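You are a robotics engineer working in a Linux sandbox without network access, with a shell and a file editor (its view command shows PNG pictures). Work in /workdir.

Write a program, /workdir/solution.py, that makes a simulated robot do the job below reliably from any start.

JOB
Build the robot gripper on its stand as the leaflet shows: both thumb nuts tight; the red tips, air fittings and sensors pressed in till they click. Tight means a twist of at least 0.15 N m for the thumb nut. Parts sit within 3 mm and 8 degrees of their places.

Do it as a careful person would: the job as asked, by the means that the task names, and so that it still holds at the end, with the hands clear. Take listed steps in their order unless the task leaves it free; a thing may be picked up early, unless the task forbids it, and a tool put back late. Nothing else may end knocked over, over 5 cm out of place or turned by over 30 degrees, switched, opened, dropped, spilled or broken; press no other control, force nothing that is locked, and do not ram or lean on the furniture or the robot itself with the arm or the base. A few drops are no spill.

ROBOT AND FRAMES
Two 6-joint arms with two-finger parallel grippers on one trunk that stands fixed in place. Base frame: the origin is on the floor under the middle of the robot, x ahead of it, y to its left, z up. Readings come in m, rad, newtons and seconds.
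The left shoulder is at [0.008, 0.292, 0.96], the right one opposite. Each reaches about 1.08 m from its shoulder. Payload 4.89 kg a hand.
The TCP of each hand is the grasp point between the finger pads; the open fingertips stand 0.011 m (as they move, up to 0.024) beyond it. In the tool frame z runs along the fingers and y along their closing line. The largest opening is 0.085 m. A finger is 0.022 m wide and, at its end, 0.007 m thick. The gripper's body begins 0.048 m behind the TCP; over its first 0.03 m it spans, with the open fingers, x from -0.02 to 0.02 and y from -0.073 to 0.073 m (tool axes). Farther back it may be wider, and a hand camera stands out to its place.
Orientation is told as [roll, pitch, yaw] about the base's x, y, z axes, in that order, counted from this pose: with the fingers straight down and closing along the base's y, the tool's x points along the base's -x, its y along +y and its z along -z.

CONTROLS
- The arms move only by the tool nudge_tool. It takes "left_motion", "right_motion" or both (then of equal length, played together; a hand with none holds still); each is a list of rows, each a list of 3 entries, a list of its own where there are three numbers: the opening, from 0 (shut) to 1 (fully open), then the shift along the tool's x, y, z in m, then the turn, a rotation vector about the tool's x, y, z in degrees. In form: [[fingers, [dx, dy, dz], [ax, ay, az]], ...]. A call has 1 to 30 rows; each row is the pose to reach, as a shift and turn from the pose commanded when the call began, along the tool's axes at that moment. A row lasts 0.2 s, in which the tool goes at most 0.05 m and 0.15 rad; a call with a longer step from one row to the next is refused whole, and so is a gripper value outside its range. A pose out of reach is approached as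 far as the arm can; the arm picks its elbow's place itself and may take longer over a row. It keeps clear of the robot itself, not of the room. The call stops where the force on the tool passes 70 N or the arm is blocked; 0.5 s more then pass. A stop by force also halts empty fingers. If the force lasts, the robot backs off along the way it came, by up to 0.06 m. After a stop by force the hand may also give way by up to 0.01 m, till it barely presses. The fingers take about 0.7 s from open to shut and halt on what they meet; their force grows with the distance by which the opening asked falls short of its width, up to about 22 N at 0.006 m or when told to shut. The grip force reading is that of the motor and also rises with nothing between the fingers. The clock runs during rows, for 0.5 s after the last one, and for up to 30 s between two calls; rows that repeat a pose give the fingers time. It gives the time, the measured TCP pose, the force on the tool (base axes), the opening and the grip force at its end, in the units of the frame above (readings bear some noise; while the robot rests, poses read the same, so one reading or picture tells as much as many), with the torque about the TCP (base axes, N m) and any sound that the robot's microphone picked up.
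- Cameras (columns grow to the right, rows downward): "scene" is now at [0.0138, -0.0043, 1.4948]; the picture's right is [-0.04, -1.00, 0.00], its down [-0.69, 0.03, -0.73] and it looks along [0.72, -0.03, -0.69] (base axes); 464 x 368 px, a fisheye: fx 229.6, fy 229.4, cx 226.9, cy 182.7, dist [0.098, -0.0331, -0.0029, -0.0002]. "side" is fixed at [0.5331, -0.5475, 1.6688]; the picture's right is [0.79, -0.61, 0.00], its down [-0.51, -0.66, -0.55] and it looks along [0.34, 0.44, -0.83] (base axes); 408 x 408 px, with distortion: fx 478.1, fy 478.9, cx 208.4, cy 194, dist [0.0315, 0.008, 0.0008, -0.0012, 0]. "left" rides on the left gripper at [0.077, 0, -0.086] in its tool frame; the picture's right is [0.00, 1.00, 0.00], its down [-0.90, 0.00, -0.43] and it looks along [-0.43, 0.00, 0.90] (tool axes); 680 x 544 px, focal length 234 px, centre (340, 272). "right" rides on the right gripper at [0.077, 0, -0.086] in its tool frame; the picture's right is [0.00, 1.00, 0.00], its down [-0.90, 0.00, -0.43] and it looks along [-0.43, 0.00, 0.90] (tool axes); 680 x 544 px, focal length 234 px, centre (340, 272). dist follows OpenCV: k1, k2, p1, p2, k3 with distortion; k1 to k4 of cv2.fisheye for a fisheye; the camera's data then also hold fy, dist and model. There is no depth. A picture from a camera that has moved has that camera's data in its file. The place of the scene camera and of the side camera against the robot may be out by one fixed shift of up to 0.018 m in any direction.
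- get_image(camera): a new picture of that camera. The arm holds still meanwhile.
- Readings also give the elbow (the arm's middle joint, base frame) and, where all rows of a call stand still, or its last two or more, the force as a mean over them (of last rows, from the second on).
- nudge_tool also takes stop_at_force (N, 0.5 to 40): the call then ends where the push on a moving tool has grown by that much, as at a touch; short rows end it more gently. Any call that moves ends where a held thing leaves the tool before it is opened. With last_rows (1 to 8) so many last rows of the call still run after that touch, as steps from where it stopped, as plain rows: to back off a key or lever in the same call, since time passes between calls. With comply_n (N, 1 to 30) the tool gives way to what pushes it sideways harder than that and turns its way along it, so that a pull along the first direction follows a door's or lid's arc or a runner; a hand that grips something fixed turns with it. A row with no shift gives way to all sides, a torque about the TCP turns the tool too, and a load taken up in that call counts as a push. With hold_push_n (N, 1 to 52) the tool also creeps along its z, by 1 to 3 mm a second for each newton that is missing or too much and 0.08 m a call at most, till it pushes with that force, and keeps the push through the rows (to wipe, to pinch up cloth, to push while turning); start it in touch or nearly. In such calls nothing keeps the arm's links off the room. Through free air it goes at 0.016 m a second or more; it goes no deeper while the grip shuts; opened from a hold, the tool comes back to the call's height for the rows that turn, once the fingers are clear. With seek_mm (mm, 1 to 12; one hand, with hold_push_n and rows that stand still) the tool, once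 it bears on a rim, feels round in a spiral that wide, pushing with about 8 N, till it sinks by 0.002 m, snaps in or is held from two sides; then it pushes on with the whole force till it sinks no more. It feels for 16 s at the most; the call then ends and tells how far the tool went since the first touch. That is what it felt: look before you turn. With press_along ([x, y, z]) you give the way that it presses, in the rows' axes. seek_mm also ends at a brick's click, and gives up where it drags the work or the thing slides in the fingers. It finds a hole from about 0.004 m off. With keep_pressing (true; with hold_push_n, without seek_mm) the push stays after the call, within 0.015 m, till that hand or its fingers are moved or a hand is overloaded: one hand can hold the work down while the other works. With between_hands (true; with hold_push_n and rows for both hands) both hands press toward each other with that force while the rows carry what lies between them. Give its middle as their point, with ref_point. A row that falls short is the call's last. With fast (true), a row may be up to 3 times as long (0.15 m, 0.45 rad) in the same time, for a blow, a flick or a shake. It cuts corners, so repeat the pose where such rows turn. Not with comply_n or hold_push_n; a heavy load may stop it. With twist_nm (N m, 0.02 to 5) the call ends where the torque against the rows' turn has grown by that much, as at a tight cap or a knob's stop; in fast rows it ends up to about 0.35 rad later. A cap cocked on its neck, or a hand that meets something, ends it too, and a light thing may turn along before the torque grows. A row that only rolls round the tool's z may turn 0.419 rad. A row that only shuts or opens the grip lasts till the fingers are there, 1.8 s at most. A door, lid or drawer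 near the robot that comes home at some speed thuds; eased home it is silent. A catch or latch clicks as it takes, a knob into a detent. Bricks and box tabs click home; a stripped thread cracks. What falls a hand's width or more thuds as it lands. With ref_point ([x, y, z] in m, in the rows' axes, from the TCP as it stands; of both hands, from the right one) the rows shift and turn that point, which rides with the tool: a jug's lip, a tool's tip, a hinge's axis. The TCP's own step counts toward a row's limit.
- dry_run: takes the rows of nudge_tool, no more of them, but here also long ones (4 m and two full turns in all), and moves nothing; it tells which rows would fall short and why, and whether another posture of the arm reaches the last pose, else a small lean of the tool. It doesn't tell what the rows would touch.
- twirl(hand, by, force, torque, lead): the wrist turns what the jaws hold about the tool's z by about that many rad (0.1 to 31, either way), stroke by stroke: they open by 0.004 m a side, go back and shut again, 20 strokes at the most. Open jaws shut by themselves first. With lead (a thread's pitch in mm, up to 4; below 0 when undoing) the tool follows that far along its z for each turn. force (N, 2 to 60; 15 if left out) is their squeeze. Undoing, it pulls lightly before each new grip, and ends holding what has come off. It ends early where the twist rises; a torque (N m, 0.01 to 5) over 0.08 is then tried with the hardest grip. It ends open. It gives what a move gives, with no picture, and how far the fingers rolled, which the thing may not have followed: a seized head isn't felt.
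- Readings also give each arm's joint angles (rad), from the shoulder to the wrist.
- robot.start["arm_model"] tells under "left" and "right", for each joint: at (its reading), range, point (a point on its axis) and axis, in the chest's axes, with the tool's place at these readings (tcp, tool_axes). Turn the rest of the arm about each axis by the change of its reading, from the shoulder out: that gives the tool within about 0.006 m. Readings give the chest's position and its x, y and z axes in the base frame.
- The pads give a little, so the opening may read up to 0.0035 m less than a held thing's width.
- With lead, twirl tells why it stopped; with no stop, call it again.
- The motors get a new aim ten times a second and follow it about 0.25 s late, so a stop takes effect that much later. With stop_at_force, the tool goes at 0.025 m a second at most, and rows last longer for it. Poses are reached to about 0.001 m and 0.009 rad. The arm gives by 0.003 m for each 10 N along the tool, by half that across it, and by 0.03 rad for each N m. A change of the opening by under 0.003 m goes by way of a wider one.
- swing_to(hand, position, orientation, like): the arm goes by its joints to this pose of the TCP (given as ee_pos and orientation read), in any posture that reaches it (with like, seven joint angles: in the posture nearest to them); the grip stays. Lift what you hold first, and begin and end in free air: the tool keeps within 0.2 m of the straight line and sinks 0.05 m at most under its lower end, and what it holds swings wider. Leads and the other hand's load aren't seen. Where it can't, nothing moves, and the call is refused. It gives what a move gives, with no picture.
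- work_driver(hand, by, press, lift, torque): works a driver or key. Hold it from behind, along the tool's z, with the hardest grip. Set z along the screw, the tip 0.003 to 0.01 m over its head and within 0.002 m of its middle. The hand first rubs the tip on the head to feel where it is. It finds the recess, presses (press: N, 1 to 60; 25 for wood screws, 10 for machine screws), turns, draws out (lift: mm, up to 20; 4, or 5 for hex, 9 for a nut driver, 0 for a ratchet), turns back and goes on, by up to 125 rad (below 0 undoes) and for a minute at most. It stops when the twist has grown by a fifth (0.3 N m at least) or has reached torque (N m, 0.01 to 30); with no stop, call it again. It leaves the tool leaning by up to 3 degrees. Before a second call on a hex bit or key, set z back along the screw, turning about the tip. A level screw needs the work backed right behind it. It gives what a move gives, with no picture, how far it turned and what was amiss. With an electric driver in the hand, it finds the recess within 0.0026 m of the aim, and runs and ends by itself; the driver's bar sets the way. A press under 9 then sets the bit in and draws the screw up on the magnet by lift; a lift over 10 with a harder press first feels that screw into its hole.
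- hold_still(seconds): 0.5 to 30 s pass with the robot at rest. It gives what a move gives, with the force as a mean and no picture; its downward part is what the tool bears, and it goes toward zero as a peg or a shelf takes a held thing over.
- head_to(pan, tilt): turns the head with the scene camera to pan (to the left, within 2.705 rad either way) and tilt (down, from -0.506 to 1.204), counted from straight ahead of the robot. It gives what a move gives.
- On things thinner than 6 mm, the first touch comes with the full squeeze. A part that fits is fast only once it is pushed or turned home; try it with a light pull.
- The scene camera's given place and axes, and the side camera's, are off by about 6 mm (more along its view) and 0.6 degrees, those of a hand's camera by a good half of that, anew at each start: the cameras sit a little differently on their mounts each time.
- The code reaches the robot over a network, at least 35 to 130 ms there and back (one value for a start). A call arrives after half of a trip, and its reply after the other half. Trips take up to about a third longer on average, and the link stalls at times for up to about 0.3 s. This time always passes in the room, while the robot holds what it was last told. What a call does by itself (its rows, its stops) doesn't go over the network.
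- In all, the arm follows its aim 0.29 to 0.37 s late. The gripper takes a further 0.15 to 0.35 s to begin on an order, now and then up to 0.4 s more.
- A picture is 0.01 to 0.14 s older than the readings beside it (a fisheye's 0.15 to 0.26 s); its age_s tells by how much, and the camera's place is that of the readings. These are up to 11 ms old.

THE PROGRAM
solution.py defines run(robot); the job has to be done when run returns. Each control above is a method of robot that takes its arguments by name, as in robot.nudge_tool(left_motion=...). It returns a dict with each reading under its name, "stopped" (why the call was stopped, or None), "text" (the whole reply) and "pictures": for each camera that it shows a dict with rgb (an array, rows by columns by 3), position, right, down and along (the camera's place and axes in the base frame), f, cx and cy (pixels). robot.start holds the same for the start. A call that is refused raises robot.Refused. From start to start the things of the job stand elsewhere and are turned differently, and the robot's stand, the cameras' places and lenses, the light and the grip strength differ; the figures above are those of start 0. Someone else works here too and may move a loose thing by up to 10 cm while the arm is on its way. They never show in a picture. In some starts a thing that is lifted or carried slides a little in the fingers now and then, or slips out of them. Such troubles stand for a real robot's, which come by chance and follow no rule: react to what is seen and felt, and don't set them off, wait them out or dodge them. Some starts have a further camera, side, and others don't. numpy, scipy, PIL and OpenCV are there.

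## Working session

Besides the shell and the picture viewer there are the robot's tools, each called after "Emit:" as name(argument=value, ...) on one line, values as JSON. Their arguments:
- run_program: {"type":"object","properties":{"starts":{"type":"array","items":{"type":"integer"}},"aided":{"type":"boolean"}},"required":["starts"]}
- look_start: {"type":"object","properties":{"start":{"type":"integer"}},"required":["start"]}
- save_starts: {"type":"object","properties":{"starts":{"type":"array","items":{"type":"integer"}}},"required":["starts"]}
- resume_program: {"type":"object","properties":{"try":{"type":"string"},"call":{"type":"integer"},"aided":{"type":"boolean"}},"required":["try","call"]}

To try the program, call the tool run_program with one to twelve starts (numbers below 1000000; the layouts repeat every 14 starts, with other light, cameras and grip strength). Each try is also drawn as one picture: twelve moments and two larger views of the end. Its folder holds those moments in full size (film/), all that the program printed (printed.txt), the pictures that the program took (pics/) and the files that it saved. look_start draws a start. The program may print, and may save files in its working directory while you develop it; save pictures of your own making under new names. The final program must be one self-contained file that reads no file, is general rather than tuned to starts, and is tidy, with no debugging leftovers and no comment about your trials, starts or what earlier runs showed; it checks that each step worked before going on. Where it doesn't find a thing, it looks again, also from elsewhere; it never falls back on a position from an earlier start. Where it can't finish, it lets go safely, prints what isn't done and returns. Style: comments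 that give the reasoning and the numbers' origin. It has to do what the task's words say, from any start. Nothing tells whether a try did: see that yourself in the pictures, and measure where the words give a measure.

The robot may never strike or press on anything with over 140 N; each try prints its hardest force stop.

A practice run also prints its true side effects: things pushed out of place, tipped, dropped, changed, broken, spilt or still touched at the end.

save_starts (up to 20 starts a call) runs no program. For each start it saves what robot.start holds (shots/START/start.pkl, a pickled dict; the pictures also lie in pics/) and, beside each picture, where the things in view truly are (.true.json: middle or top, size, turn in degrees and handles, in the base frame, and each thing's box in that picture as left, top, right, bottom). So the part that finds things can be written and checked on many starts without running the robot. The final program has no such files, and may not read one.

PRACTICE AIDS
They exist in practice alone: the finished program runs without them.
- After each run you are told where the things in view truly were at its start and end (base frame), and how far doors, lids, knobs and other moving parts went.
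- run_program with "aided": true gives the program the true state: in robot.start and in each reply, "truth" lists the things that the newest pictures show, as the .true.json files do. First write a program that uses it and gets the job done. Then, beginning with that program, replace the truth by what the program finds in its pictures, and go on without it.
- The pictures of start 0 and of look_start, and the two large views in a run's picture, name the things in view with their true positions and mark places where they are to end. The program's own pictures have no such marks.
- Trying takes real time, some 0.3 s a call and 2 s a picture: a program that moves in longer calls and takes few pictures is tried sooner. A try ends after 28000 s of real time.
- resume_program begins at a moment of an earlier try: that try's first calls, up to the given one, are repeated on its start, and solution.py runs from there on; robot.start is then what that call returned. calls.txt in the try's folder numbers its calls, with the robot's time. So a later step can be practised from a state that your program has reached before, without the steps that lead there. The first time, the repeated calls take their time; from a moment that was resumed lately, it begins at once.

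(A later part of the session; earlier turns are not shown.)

Emit:
run_program(starts=[0,1,2,3,7,8,9,10])

```text
start 0: the program ran to its end; ended at 5 s after 4 calls; force stops 0; side effects: none; picture: runs/008_start0/film.png
truly, at the start (base frame, m): adapter plate middle [0.82, 0.253, 0.747], turned -74.0 degrees; gripper housing middle [0.921, 0.159, 0.758], turned -96.0 degrees; pinion middle [0.676, -0.001, 0.75], turned -23.0 degrees; cover plate middle [0.741, 0.11, 0.756], turned -117.0 degrees; short dowel middle [0.832, -0.317, 0.754], turned -128.0 degrees; toothed rack middle [0.663, 0.224, 0.757], turned 18.0 degrees; spacer collar middle [0.628, 0.126, 0.744], turned -130.0 degrees; gripper finger middle [1.032, -0.334, 0.77], turned -23.0 degrees; short dowel middle [0.802, -0.294, 0.754], turned -35.0 degrees; toothed rack middle [1.046, 0.228, 0.757], turned 116.0 degrees; spacer collar middle [0.693, -0.153, 0.744], turned -48.0 degrees; gripper finger middle [1.076, -0.396, 0.77], turned -78.0 degrees; thumb nut middle [0.695, -0.267, 0.749], turned 68.0 degrees; finger tip middle [0.768, -0.403, 0.751], turned 134.0 degrees; air fitting middle [0.754, -0.158, 0.759], turned 172.0 degrees; jaw sensor middle [0.861, -0.411, 0.764], turned -87.0 degrees
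truly, at the end (base frame, m): adapter plate middle [0.82, 0.253, 0.747], turned -74.0 degrees; gripper housing middle [0.921, 0.159, 0.758], turned -96.0 degrees; pinion middle [0.676, -0.001, 0.75], turned -23.0 degrees; cover plate middle [0.741, 0.11, 0.756], turned -117.0 degrees; short dowel middle [0.832, -0.317, 0.754], turned -128.0 degrees; toothed rack middle [0.663, 0.224, 0.757], turned 18.0 degrees; spacer collar middle [0.628, 0.126, 0.744], turned -130.0 degrees; gripper finger middle [1.032, -0.334, 0.77], turned -23.0 degrees; short dowel middle [0.802, -0.294, 0.754], turned -35.0 degrees; toothed rack middle [1.046, 0.228, 0.757], turned 116.0 degrees; spacer collar middle [0.693, -0.153, 0.744], turned -48.0 degrees; gripper finger middle [1.076, -0.396, 0.77], turned -78.0 degrees; thumb nut middle [0.695, -0.267, 0.749], turned 68.0 degrees; finger tip middle [0.768, -0.403, 0.751], turned 134.0 degrees; air fitting middle [0.754, -0.158, 0.759], turned 172.0 degrees; jaw sensor middle [0.861, -0.411, 0.764], turned -87.0 degrees
right go [ 0.8 -0.2  1.1] -> [0.8014, -0.1992, 1.1012] [-0.002, 0.0, 0.598] None []
left go [0.8  0.28 1.1 ] -> [0.797, 0.2794, 1.1003] [0.0, 0.003, -0.604] None []

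start 1: the program ran to its end; ended at 5 s after 4 calls; force stops 0; side effects: none; picture: runs/008_start1/film.png
truly, at the start (base frame, m): adapter plate middle [0.663, 0.104, 0.747], turned -103.0 degrees; gripper housing middle [0.866, 0.324, 0.758], turned -89.0 degrees; pinion middle [1.102, 0.39, 0.75], turned 127.0 degrees; cover plate middle [0.685, 0.25, 0.756], turned -103.0 degrees; short dowel middle [0.725, -0.153, 0.754], turned -160.0 degrees; toothed rack middle [0.747, 0.403, 0.757], turned -178.0 degrees; spacer collar middle [0.975, -0.176, 0.744], turned -108.0 degrees; gripper finger middle [0.68, 0.001, 0.77], turned 37.0 degrees; short dowel middle [0.816, 0.018, 0.754], turned 94.0 degrees; toothed rack middle [0.913, 0.449, 0.757], turned -17.0 degrees; spacer collar middle [0.736, -0.195, 0.744], turned -50.0 degrees; gripper finger middle [1.014, -0.24, 0.77], turned 101.0 degrees; thumb nut middle [0.921, 0.098, 0.749], turned -66.0 degrees; finger tip middle [0.777, 0.221, 0.751], turned -43.0 degrees; air fitting middle [0.804, -0.1, 0.759], turned 86.0 degrees; jaw sensor middle [0.801, -0.053, 0.764], turned 103.0 degrees
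truly, at the end (base frame, m): adapter plate middle [0.663, 0.104, 0.747], turned -103.0 degrees; gripper housing middle [0.866, 0.324, 0.758], turned -89.0 degrees; pinion middle [1.102, 0.39, 0.75], turned 127.0 degrees; cover plate middle [0.685, 0.25, 0.756], turned -103.0 degrees; short dowel middle [0.725, -0.153, 0.754], turned -160.0 degrees; toothed rack middle [0.747, 0.403, 0.757], turned -178.0 degrees; spacer collar middle [0.975, -0.176, 0.744], turned -108.0 degrees; gripper finger middle [0.68, 0.001, 0.77], turned 37.0 degrees; short dowel middle [0.816, 0.018, 0.754], turned 94.0 degrees; toothed rack middle [0.913, 0.449, 0.757], turned -17.0 degrees; spacer collar middle [0.736, -0.195, 0.744], turned -50.0 degrees; gripper finger middle [1.014, -0.24, 0.77], turned 101.0 degrees; thumb nut middle [0.921, 0.098, 0.749], turned -66.0 degrees; finger tip middle [0.777, 0.221, 0.751], turned -43.0 degrees; air fitting middle [0.804, -0.1, 0.759], turned 86.0 degrees; jaw sensor middle [0.801, -0.053, 0.764], turned 103.0 degrees
right go [ 0.8 -0.2  1.1] -> [0.7972, -0.2002, 1.1009] [0.0, 0.005, 0.604] None []
left go [0.8  0.28 1.1 ] -> [0.7994, 0.2798, 1.1009] [0.0, 0.002, -0.599] None []

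start 2: the program ran to its end; ended at 4 s after 4 calls; force stops 0; side effects: none; picture: runs/008_start2/film.png
truly, at the start (base frame, m): adapter plate middle [0.809, 0.224, 0.747], turned -91.0 degrees; gripper housing middle [0.924, 0.26, 0.758], turned -88.0 degrees; pinion middle [0.972, 0.432, 0.75], turned 171.0 degrees; cover plate middle [0.735, 0.19, 0.756], turned -90.0 degrees; short dowel middle [0.714, -0.289, 0.754], turned 82.0 degrees; toothed rack middle [0.641, 0.264, 0.757], turned -14.0 degrees; spacer collar middle [0.657, 0.186, 0.744], turned 65.0 degrees; gripper finger middle [0.779, 0.004, 0.77], turned -122.0 degrees; short dowel middle [0.846, -0.161, 0.754], turned 124.0 degrees; toothed rack middle [1.036, 0.362, 0.757], turned -45.0 degrees; spacer collar middle [0.709, -0.197, 0.744], turned -85.0 degrees; gripper finger middle [0.835, -0.094, 0.77], turned 98.0 degrees; thumb nut middle [0.689, -0.1, 0.749], turned 3.0 degrees; finger tip middle [0.776, -0.15, 0.751], turned -101.0 degrees; air fitting middle [0.954, -0.125, 0.759], turned -178.0 degrees; jaw sensor middle [0.924, 0.042, 0.764], turned 111.0 degrees
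truly, at the end (base frame, m): adapter plate middle [0.809, 0.224, 0.747], turned -91.0 degrees; gripper housing middle [0.924, 0.26, 0.758], turned -88.0 degrees; pinion middle [0.972, 0.432, 0.75], turned 171.0 degrees; cover plate middle [0.735, 0.19, 0.756], turned -90.0 degrees; short dowel middle [0.714, -0.289, 0.754], turned 82.0 degrees; toothed rack middle [0.641, 0.264, 0.757], turned -14.0 degrees; spacer collar middle [0.657, 0.186, 0.744], turned 65.0 degrees; gripper finger middle [0.779, 0.004, 0.77], turned -122.0 degrees; short dowel middle [0.846, -0.161, 0.754], turned 124.0 degrees; toothed rack middle [1.036, 0.362, 0.757], turned -45.0 degrees; spacer collar middle [0.709, -0.197, 0.744], turned -85.0 degrees; gripper finger middle [0.835, -0.094, 0.77], turned 98.0 degrees; thumb nut middle [0.689, -0.1, 0.749], turned 3.0 degrees; finger tip middle [0.776, -0.15, 0.751], turned -101.0 degrees; air fitting middle [0.954, -0.125, 0.759], turned -178.0 degrees; jaw sensor middle [0.924, 0.042, 0.764], turned 111.0 degrees
right go [ 0.8 -0.2  1.1] -> [0.7996, -0.2023, 1.0973] [-0.003, 0.005, 0.603] None []
left go [0.8  0.28 1.1 ] -> [0.7983, 0.2818, 1.0987] [-0.003, 0.003, -0.602] None []

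start 3: the program ran to its end; ended at 5 s after 4 calls; force stops 0; side effects: none; picture: runs/008_start3/film.png
truly, at the start (base frame, m): adapter plate middle [1.04, 0.487, 0.747], turned 63.0 degrees; gripper housing middle [0.903, 0.392, 0.758], turned -103.0 degrees; pinion middle [0.917, 0.524, 0.75], turned 79.0 degrees; cover plate middle [0.763, 0.327, 0.756], turned -61.0 degrees; short dowel middle [0.671, 0.017, 0.754], turned 103.0 degrees; toothed rack middle [0.677, 0.362, 0.757], turned 98.0 degrees; spacer collar middle [1.064, -0.103, 0.744], turned 9.0 degrees; gripper finger middle [0.684, 0.133, 0.77], turned -154.0 degrees; short dowel middle [0.94, 0.068, 0.754], turned -34.0 degrees; toothed rack middle [0.828, 0.534, 0.757], turned 7.0 degrees; spacer collar middle [0.73, -0.163, 0.744], turned -157.0 degrees; gripper finger middle [0.746, 0.184, 0.77], turned -127.0 degrees; thumb nut middle [0.748, 0.064, 0.749], turned 55.0 degrees; finger tip middle [0.797, -0.155, 0.751], turned 168.0 degrees; air fitting middle [0.859, -0.145, 0.759], turned 140.0 degrees; jaw sensor middle [0.881, -0.021, 0.764], turned -59.0 degrees
truly, at the end (base frame, m): adapter plate middle [1.04, 0.487, 0.747], turned 63.0 degrees; gripper housing middle [0.903, 0.392, 0.758], turned -103.0 degrees; pinion middle [0.917, 0.524, 0.75], turned 79.0 degrees; cover plate middle [0.763, 0.327, 0.756], turned -61.0 degrees; short dowel middle [0.671, 0.017, 0.754], turned 103.0 degrees; toothed rack middle [0.677, 0.362, 0.757], turned 98.0 degrees; spacer collar middle [1.064, -0.103, 0.744], turned 9.0 degrees; gripper finger middle [0.684, 0.133, 0.77], turned -154.0 degrees; short dowel middle [0.94, 0.068, 0.754], turned -34.0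 degrees; toothed rack middle [0.828, 0.534, 0.757], turned 7.0 degrees; spacer collar middle [0.73, -0.163, 0.744], turned -157.0 degrees; gripper finger middle [0.746, 0.184, 0.77], turned -127.0 degrees; thumb nut middle [0.748, 0.064, 0.749], turned 55.0 degrees; finger tip middle [0.797, -0.155, 0.751], turned 168.0 degrees; air fitting middle [0.859, -0.145, 0.759], turned 140.0 degrees; jaw sensor middle [0.881, -0.021, 0.764], turned -59.0 degrees
right go [ 0.8 -0.2  1.1] -> [0.8008, -0.2037, 1.1] [0.0, -0.002, 0.6] None []
left go [0.8  0.28 1.1 ] -> [0.7975, 0.2802, 1.0995] [-0.002, 0.002, -0.601] None []

start 7: the program ran to its end; ended at 5 s after 4 calls; force stops 0; side effects: none; picture: runs/008_start7/film.png
truly, at the start (base frame, m): adapter plate middle [0.801, 0.272, 0.747], turned -120.0 degrees; gripper housing middle [0.919, 0.258, 0.758], turned -132.0 degrees; pinion middle [0.661, 0.377, 0.75], turned -15.0 degrees; cover plate middle [0.687, 0.304, 0.756], turned -136.0 degrees; short dowel middle [0.519, -0.013, 0.754], turned 54.0 degrees; toothed rack middle [0.747, 0.41, 0.757], turned 41.0 degrees; spacer collar middle [0.468, 0.088, 0.744], turned -16.0 degrees; gripper finger middle [0.578, -0.193, 0.77], turned -59.0 degrees; short dowel middle [0.589, -0.267, 0.754], turned -48.0 degrees; toothed rack middle [1.014, 0.235, 0.757], turned -161.0 degrees; spacer collar middle [0.814, 0.14, 0.744], turned -177.0 degrees; gripper finger middle [0.593, 0.259, 0.77], turned 23.0 degrees; thumb nut middle [0.539, 0.087, 0.749], turned -116.0 degrees; finger tip middle [0.457, -0.13, 0.751], turned 103.0 degrees; air fitting middle [0.623, 0.047, 0.759], turned -120.0 degrees; jaw sensor middle [0.486, -0.053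, 0.764], turned -126.0 degrees
truly, at the end (base frame, m): adapter plate middle [0.801, 0.272, 0.747], turned -120.0 degrees; gripper housing middle [0.919, 0.258, 0.758], turned -132.0 degrees; pinion middle [0.661, 0.377, 0.75], turned -15.0 degrees; cover plate middle [0.687, 0.304, 0.756], turned -136.0 degrees; short dowel middle [0.519, -0.013, 0.754], turned 54.0 degrees; toothed rack middle [0.747, 0.41, 0.757], turned 41.0 degrees; spacer collar middle [0.468, 0.088, 0.744], turned -16.0 degrees; gripper finger middle [0.578, -0.193, 0.77], turned -59.0 degrees; short dowel middle [0.589, -0.267, 0.754], turned -48.0 degrees; toothed rack middle [1.014, 0.235, 0.757], turned -161.0 degrees; spacer collar middle [0.814, 0.14, 0.744], turned -177.0 degrees; gripper finger middle [0.593, 0.259, 0.77], turned 23.0 degrees; thumb nut middle [0.539, 0.087, 0.749], turned -116.0 degrees; finger tip middle [0.457, -0.13, 0.751], turned 103.0 degrees; air fitting middle [0.623, 0.047, 0.759], turned -120.0 degrees; jaw sensor middle [0.486, -0.053, 0.764], turned -126.0 degrees
right go [ 0.8 -0.2  1.1] -> [0.7143, -0.1795, 1.0913] [0.004, 0.005, 0.428] stopped in row 6 (right hand): the arm was blocked; the commanded pose is now the measured one []
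left go [0.8  0.28 1.1 ] -> [0.8012, 0.2797, 1.1012] [-0.002, -0.002, -0.597] None []

start 8: the program ran to its end; ended at 4 s after 4 calls; force stops 0; side effects: none; picture: runs/008_start8/film.png
truly, at the start (base frame, m): adapter plate middle [0.971, 0.53, 0.747], turned 16.0 degrees; gripper housing middle [0.87, 0.35, 0.758], turned -48.0 degrees; pinion middle [0.998, 0.406, 0.75], turned -140.0 degrees; cover plate middle [0.699, 0.296, 0.756], turned -122.0 degrees; short dowel middle [0.872, -0.058, 0.745], turned 94.0 degrees; toothed rack middle [0.789, 0.523, 0.757], turned -34.0 degrees; spacer collar middle [0.694, -0.117, 0.744], turned 86.0 degrees; gripper finger middle [1.032, -0.151, 0.77], turned 157.0 degrees; short dowel middle [0.859, 0.047, 0.754], turned 29.0 degrees; toothed rack middle [0.858, 0.508, 0.757], turned 62.0 degrees; spacer collar middle [0.704, 0.146, 0.744], turned 114.0 degrees; gripper finger middle [0.74, 0.067, 0.77], turned 178.0 degrees; thumb nut middle [0.804, -0.084, 0.749], turned 109.0 degrees; finger tip middle [0.807, 0.006, 0.751], turned 35.0 degrees; air fitting middle [0.998, -0.102, 0.759], turned -117.0 degrees; jaw sensor middle [0.918, 0.185, 0.764], turned 146.0 degrees
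truly, at the end (base frame, m): adapter plate middle [0.971, 0.53, 0.747], turned 16.0 degrees; gripper housing middle [0.87, 0.35, 0.758], turned -48.0 degrees; pinion middle [0.998, 0.406, 0.75], turned -140.0 degrees; cover plate middle [0.699, 0.296, 0.756], turned -122.0 degrees; short dowel middle [0.872, -0.058, 0.745], turned 94.0 degrees; toothed rack middle [0.789, 0.523, 0.757], turned -34.0 degrees; spacer collar middle [0.694, -0.117, 0.744], turned 86.0 degrees; gripper finger middle [1.032, -0.151, 0.77], turned 157.0 degrees; short dowel middle [0.859, 0.047, 0.754], turned 29.0 degrees; toothed rack middle [0.858, 0.508, 0.757], turned 62.0 degrees; spacer collar middle [0.704, 0.146, 0.744], turned 114.0 degrees; gripper finger middle [0.74, 0.067, 0.77], turned 178.0 degrees; thumb nut middle [0.804, -0.084, 0.749], turned 109.0 degrees; finger tip middle [0.807, 0.006, 0.751], turned 35.0 degrees; air fitting middle [0.998, -0.102, 0.759], turned -117.0 degrees; jaw sensor middle [0.918, 0.185, 0.764], turned 146.0 degrees
right go [ 0.8 -0.2  1.1] -> [0.8011, -0.2005, 1.1007] [-0.003, 0.0, 0.6] None []
left go [0.8  0.28 1.1 ] -> [0.8009, 0.2779, 1.1021] [0.0, -0.002, -0.602] None []

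start 9: the program ran to its end; ended at 5 s after 4 calls; force stops 0; side effects: none; picture: runs/008_start9/film.png
truly, at the start (base frame, m): adapter plate middle [0.882, 0.278, 0.747], turned 79.0 degrees; gripper housing middle [0.972, 0.302, 0.758], turned -89.0 degrees; pinion middle [0.835, 0.054, 0.75], turned -131.0 degrees; cover plate middle [0.789, 0.279, 0.756], turned -82.0 degrees; short dowel middle [0.833, 0.011, 0.754], turned 94.0 degrees; toothed rack middle [0.89, 0.443, 0.757], turned -20.0 degrees; spacer collar middle [0.759, 0.159, 0.744], turned -27.0 degrees; gripper finger middle [0.905, -0.142, 0.77], turned -25.0 degrees; short dowel middle [0.753, 0.08, 0.754], turned 77.0 degrees; toothed rack middle [0.7, 0.361, 0.757], turned 57.0 degrees; spacer collar middle [0.841, 0.129, 0.744], turned -76.0 degrees; gripper finger middle [0.692, 0.142, 0.77], turned 149.0 degrees; thumb nut middle [0.748, -0.058, 0.749], turned -49.0 degrees; finger tip middle [0.83, -0.029, 0.751], turned 59.0 degrees; air fitting middle [0.743, 0.031, 0.759], turned 160.0 degrees; jaw sensor middle [0.783, 0.037, 0.764], turned -132.0 degrees
truly, at the end (base frame, m): adapter plate middle [0.882, 0.278, 0.747], turned 79.0 degrees; gripper housing middle [0.972, 0.302, 0.758], turned -89.0 degrees; pinion middle [0.835, 0.054, 0.75], turned -131.0 degrees; cover plate middle [0.789, 0.279, 0.756], turned -82.0 degrees; short dowel middle [0.833, 0.011, 0.754], turned 94.0 degrees; toothed rack middle [0.89, 0.443, 0.757], turned -20.0 degrees; spacer collar middle [0.759, 0.159, 0.744], turned -27.0 degrees; gripper finger middle [0.905, -0.142, 0.77], turned -25.0 degrees; short dowel middle [0.753, 0.08, 0.754], turned 77.0 degrees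; toothed rack middle [0.7, 0.361, 0.757], turned 57.0 degrees; spacer collar middle [0.841, 0.129, 0.744], turned -76.0 degrees; gripper finger middle [0.692, 0.142, 0.77], turned 149.0 degrees; thumb nut middle [0.748, -0.058, 0.749], turned -49.0 degrees; finger tip middle [0.83, -0.029, 0.751], turned 59.0 degrees; air fitting middle [0.743, 0.031, 0.759], turned 160.0 degrees; jaw sensor middle [0.783, 0.037, 0.764], turned -132.0 degrees
right go [ 0.8 -0.2  1.1] -> [0.7997, -0.1997, 1.1004] [-0.005, 0.0, 0.599] None []
left go [0.8  0.28 1.1 ] -> [0.7998, 0.2802, 1.0997] [0.0, 0.002, -0.602] None []

start 10: the program ran to its end; ended at 4 s after 4 calls; force stops 0; side effects: none; picture: runs/008_start10/film.png
truly, at the start (base frame, m): adapter plate middle [0.92, 0.399, 0.747], turned 72.0 degrees; gripper housing middle [0.989, 0.193, 0.758], turned -138.0 degrees; pinion middle [1.051, 0.096, 0.75], turned 173.0 degrees; cover plate middle [0.854, 0.234, 0.756], turned -136.0 degrees; short dowel middle [0.647, -0.308, 0.754], turned 161.0 degrees; toothed rack middle [0.956, 0.284, 0.757], turned -131.0 degrees; spacer collar middle [0.904, 0.105, 0.744], turned 82.0 degrees; gripper finger middle [0.671, 0.261, 0.77], turned -52.0 degrees; short dowel middle [0.674, -0.272, 0.754], turned 71.0 degrees; toothed rack middle [1.074, 0.323, 0.757], turned 144.0 degrees; spacer collar middle [0.644, 0.016, 0.744], turned -95.0 degrees; gripper finger middle [0.731, 0.151, 0.77], turned -54.0 degrees; thumb nut middle [0.597, -0.13, 0.749], turned 118.0 degrees; finger tip middle [0.603, 0.183, 0.751], turned -149.0 degrees; air fitting middle [0.595, -0.036, 0.759], turned 170.0 degrees; jaw sensor middle [0.471, -0.077, 0.764], turned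 -58.0 degrees
truly, at the end (base frame, m): adapter plate middle [0.92, 0.399, 0.747], turned 72.0 degrees; gripper housing middle [0.989, 0.193, 0.758], turned -138.0 degrees; pinion middle [1.051, 0.096, 0.75], turned 173.0 degrees; cover plate middle [0.854, 0.234, 0.756], turned -136.0 degrees; short dowel middle [0.647, -0.308, 0.754], turned 161.0 degrees; toothed rack middle [0.956, 0.284, 0.757], turned -131.0 degrees; spacer collar middle [0.904, 0.105, 0.744], turned 82.0 degrees; gripper finger middle [0.671, 0.261, 0.77], turned -52.0 degrees; short dowel middle [0.674, -0.272, 0.754], turned 71.0 degrees; toothed rack middle [1.074, 0.323, 0.757], turned 144.0 degrees; spacer collar middle [0.644, 0.016, 0.744], turned -95.0 degrees; gripper finger middle [0.731, 0.151, 0.77], turned -54.0 degrees; thumb nut middle [0.597, -0.13, 0.749], turned 118.0 degrees; finger tip middle [0.603, 0.183, 0.751], turned -149.0 degrees; air fitting middle [0.595, -0.036, 0.759], turned 170.0 degrees; jaw sensor middle [0.471, -0.077, 0.764], turned -58.0 degrees
right go [ 0.8 -0.2  1.1] -> [0.8012, -0.2007, 1.1001] [0.0, 0.002, 0.606] None []
left go [0.8  0.28 1.1 ] -> [0.7975, 0.2795, 1.0987] [0.002, 0.0, -0.601] None []
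```

```bash
cd /workdir; ls -ld --time-style=full-iso runs/*/log.pkl | tail -8
```

```text
-rw-r--r-- 1 agent agent   2220568 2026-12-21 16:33:12.248704180 +0000 runs/008_start0/log.pkl
-rw-r--r-- 1 agent agent   2220568 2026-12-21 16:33:37.157945182 +0000 runs/008_start1/log.pkl
-rw-r--r-- 1 agent agent   2220568 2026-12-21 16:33:13.320744886 +0000 runs/008_start10/log.pkl
-rw-r--r-- 1 agent agent   2220568 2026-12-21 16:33:38.297138349 +0000 runs/008_start2/log.pkl
-rw-r--r-- 1 agent agent   2220568 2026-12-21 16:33:39.148649124 +0000 runs/008_start3/log.pkl
-rw-r--r-- 1 agent agent   2220568 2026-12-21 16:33:14.577301890 +0000 runs/008_start7/log.pkl
-rw-r--r-- 1 agent agent   2220568 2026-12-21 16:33:13.379285853 +0000 runs/008_start8/log.pkl
-rw-r--r-- 1 agent agent   2220568 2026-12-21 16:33:36.116692387 +0000 runs/008_start9/log.pkl
```

```bash
cd /workdir && ls -la && cat tools.py mlib.py e5.py
```

```text
total 108
drwxr-xr-x  7 agent agent 4096 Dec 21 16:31 .
drwxr-xr-x 22 root  root  4096 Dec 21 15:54 ..
-rw-r--r--  1 agent agent  605 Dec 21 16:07 c1.py
-rw-r--r--  1 agent agent 1220 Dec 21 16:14 c2.py
-rw-r--r--  1 agent agent  309 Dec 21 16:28 cal7.pkl
-rw-r--r--  1 agent agent  706 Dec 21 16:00 e1.py
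-rw-r--r--  1 agent agent 1955 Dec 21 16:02 e2.py
-rw-r--r--  1 agent agent 1752 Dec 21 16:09 e3.py
-rw-r--r--  1 agent agent 3455 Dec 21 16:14 e4.py
-rw-r--r--  1 agent agent  399 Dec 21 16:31 e5.py
-rw-r--r--  1 agent agent  342 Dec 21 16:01 leaf.py
-rw-r--r--  1 agent agent 1252 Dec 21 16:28 m1.py
-rw-r--r--  1 agent agent 2815 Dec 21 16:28 m2.py
-rw-r--r--  1 agent agent 1439 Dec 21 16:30 m3.py
-rw-r--r--  1 agent agent 1096 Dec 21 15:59 mlib.py
drwxr-xr-x  2 agent agent 4096 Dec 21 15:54 pics
drwxr-xr-x 16 agent agent 4096 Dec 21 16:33 runs
-rw-r--r--  1 agent agent  716 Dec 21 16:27 s1.py
-rw-r--r--  1 agent agent  534 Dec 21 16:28 s2.py
drwxr-xr-x 16 agent agent 4096 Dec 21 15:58 shots
-rw-r--r--  1 agent agent 1495 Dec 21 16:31 solution.py
drwxr-xr-x  3 agent agent 4096 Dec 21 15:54 start0
-rw-r--r--  1 agent agent 1906 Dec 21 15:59 tools.py
drwxr-xr-x  2 agent agent 4096 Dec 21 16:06 v
-rw-r--r--  1 agent agent 7506 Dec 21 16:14 vis0.py
import numpy as np, cv2, pickle, json
def ray(p,u,v):
    u=np.atleast_1d(u).astype(float); v=np.atleast_1d(v).astype(float)
    K=np.array([[p['f'],0,p['cx']],[0,p.get('fy',p['f']),p['cy']],[0,0,1.]])
    pts=np.stack([u,v],-1).reshape(-1,1,2)
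    if p.get('model')=='fisheye': n=cv2.fisheye.undistortPoints(pts,K,np.array(p['dist'],float))
    elif 'dist' in p: n=cv2.undistortPoints(pts,K,np.array(p['dist'],float))
    else: n=cv2.undistortPoints(pts,K,None)
    n=n.reshape(-1,2)
    return n[:,:1]*np.array(p['right'])+n[:,1:]*np.array(p['down'])+np.array(p['along'])
def onplane(p,u,v,z):
    r=ray(p,u,v); o=np.array(p['position'])
    return o+r*((z-o[2])/r[:,2:])
def proj(p,X):
    X=np.asarray(X,float); sh=X.shape[:-1]
    d=X.reshape(-1,3)-np.array(p['position'])
    c=np.stack([d@np.array(p['right']),d@np.array(p['down']),d@np.array(p['along'])],-1)
    K=np.array([[p['f'],0,p['cx']],[0,p.get('fy',p['f']),p['cy']],[0,0,1.]])
    if p.get('model')=='fisheye': uv=cv2.fisheye.projectPoints(c.reshape(-1,1,3),np.zeros(3),np.zeros(3),K,np.array(p['dist'],float))[0]
    elif 'dist' in p: uv=cv2.projectPoints(c,np.zeros(3),np.zeros(3),K,np.array(p['dist'],float))[0]
    else: uv=c[:,:2]/c[:,2:]*p['f']+[p['cx'],p['cy']]
    return uv.reshape(sh+(2,))
def tri(obs):
    A=np.zeros((3,3));b=np.zeros(3)
    for p,u,v in obs:
        r=ray(p,u,v)[0]; r/=np.linalg.norm(r); M=np.eye(3)-np.outer(r,r); A+=M; b+=M@np.array(p['position'])
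    return np.linalg.solve(A,b)
def ortho(p,z,x0,x1,y0,y1,res):
    xs=np.arange(x1,x0,-res); ys=np.arange(y1,y0,-res)
    X,Y=np.meshgrid(xs,ys,indexing='ij')
    uv=proj(p,np.stack([X,Y,np.full_like(X,z)],-1)).astype(np.float32)
    return cv2.remap(p['rgb'],uv[...,0],uv[...,1],cv2.INTER_CUBIC)
def save(name,rgb): cv2.imwrite(name,rgb[:,:,::-1])
def load(png):
    p=json.load(open(png[:-4]+'.json')); p['rgb']=cv2.imread(png)[:,:,::-1].copy(); return p
import numpy as np, math, pickle
from scipy.spatial.transform import Rotation as Rot
R0=np.diag([-1.,1,-1])
def rmat(o): return Rot.from_euler('xyz',o).as_matrix()@R0
class Arm:
    def __init__(s,robot,side):
        s.robot=robot; s.side=side; s.r=robot.start; s.open=1.0
    def pose(s): return np.array(s.r[s.side+'_ee_pos']), rmat(s.r[s.side+'_orientation'])
    def go(s,p,R=None,op=None,step=0.045,astep=0.14,**kw):
        p0,Ra=s.pose()
        if R is None: R=Ra
        if op is not None: s.open=op
        d=Ra.T@(np.array(p)-p0); w=Rot.from_matrix(Ra.T@R).as_rotvec()
        n=max(1,math.ceil(np.linalg.norm(d)/step),math.ceil(np.linalg.norm(w)/astep))
        rows=[[s.open,list(d*k/n),list(np.degrees(w)*k/n)] for k in range(1,n+1)]
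        if n>30:
            s.r=s.robot.nudge_tool(**{s.side+'_motion':rows[:30]},**kw); return s.go(p,R,op,step,astep,**kw)
        s.r=s.robot.nudge_tool(**{s.side+'_motion':rows},**kw)
        print(s.side,'go',np.round(p,4),'->',s.r[s.side+'_ee_pos'],s.r[s.side+'_orientation'],s.r['stopped'],list(s.r.get('pictures',{})))
        return s.r
def run(robot):
    R=Arm(robot,'right'); L=Arm(robot,'left'); log=[]
    for A,y in ((R,-0.2),(L,0.28)):
        A.go([0.80,y,1.10],rmat([0,0,math.copysign(0.6,-y)]))
    for A in (R,L):
        p=dict(robot.get_image(camera=A.side)['pictures'][A.side]); p['side']=A.side; p['tcp']=A.r[A.side+'_ee_pos']; p['ori']=A.r[A.side+'_orientation']; log.append(p)
    pickle.dump(log,open('log.pkl','wb'))
```

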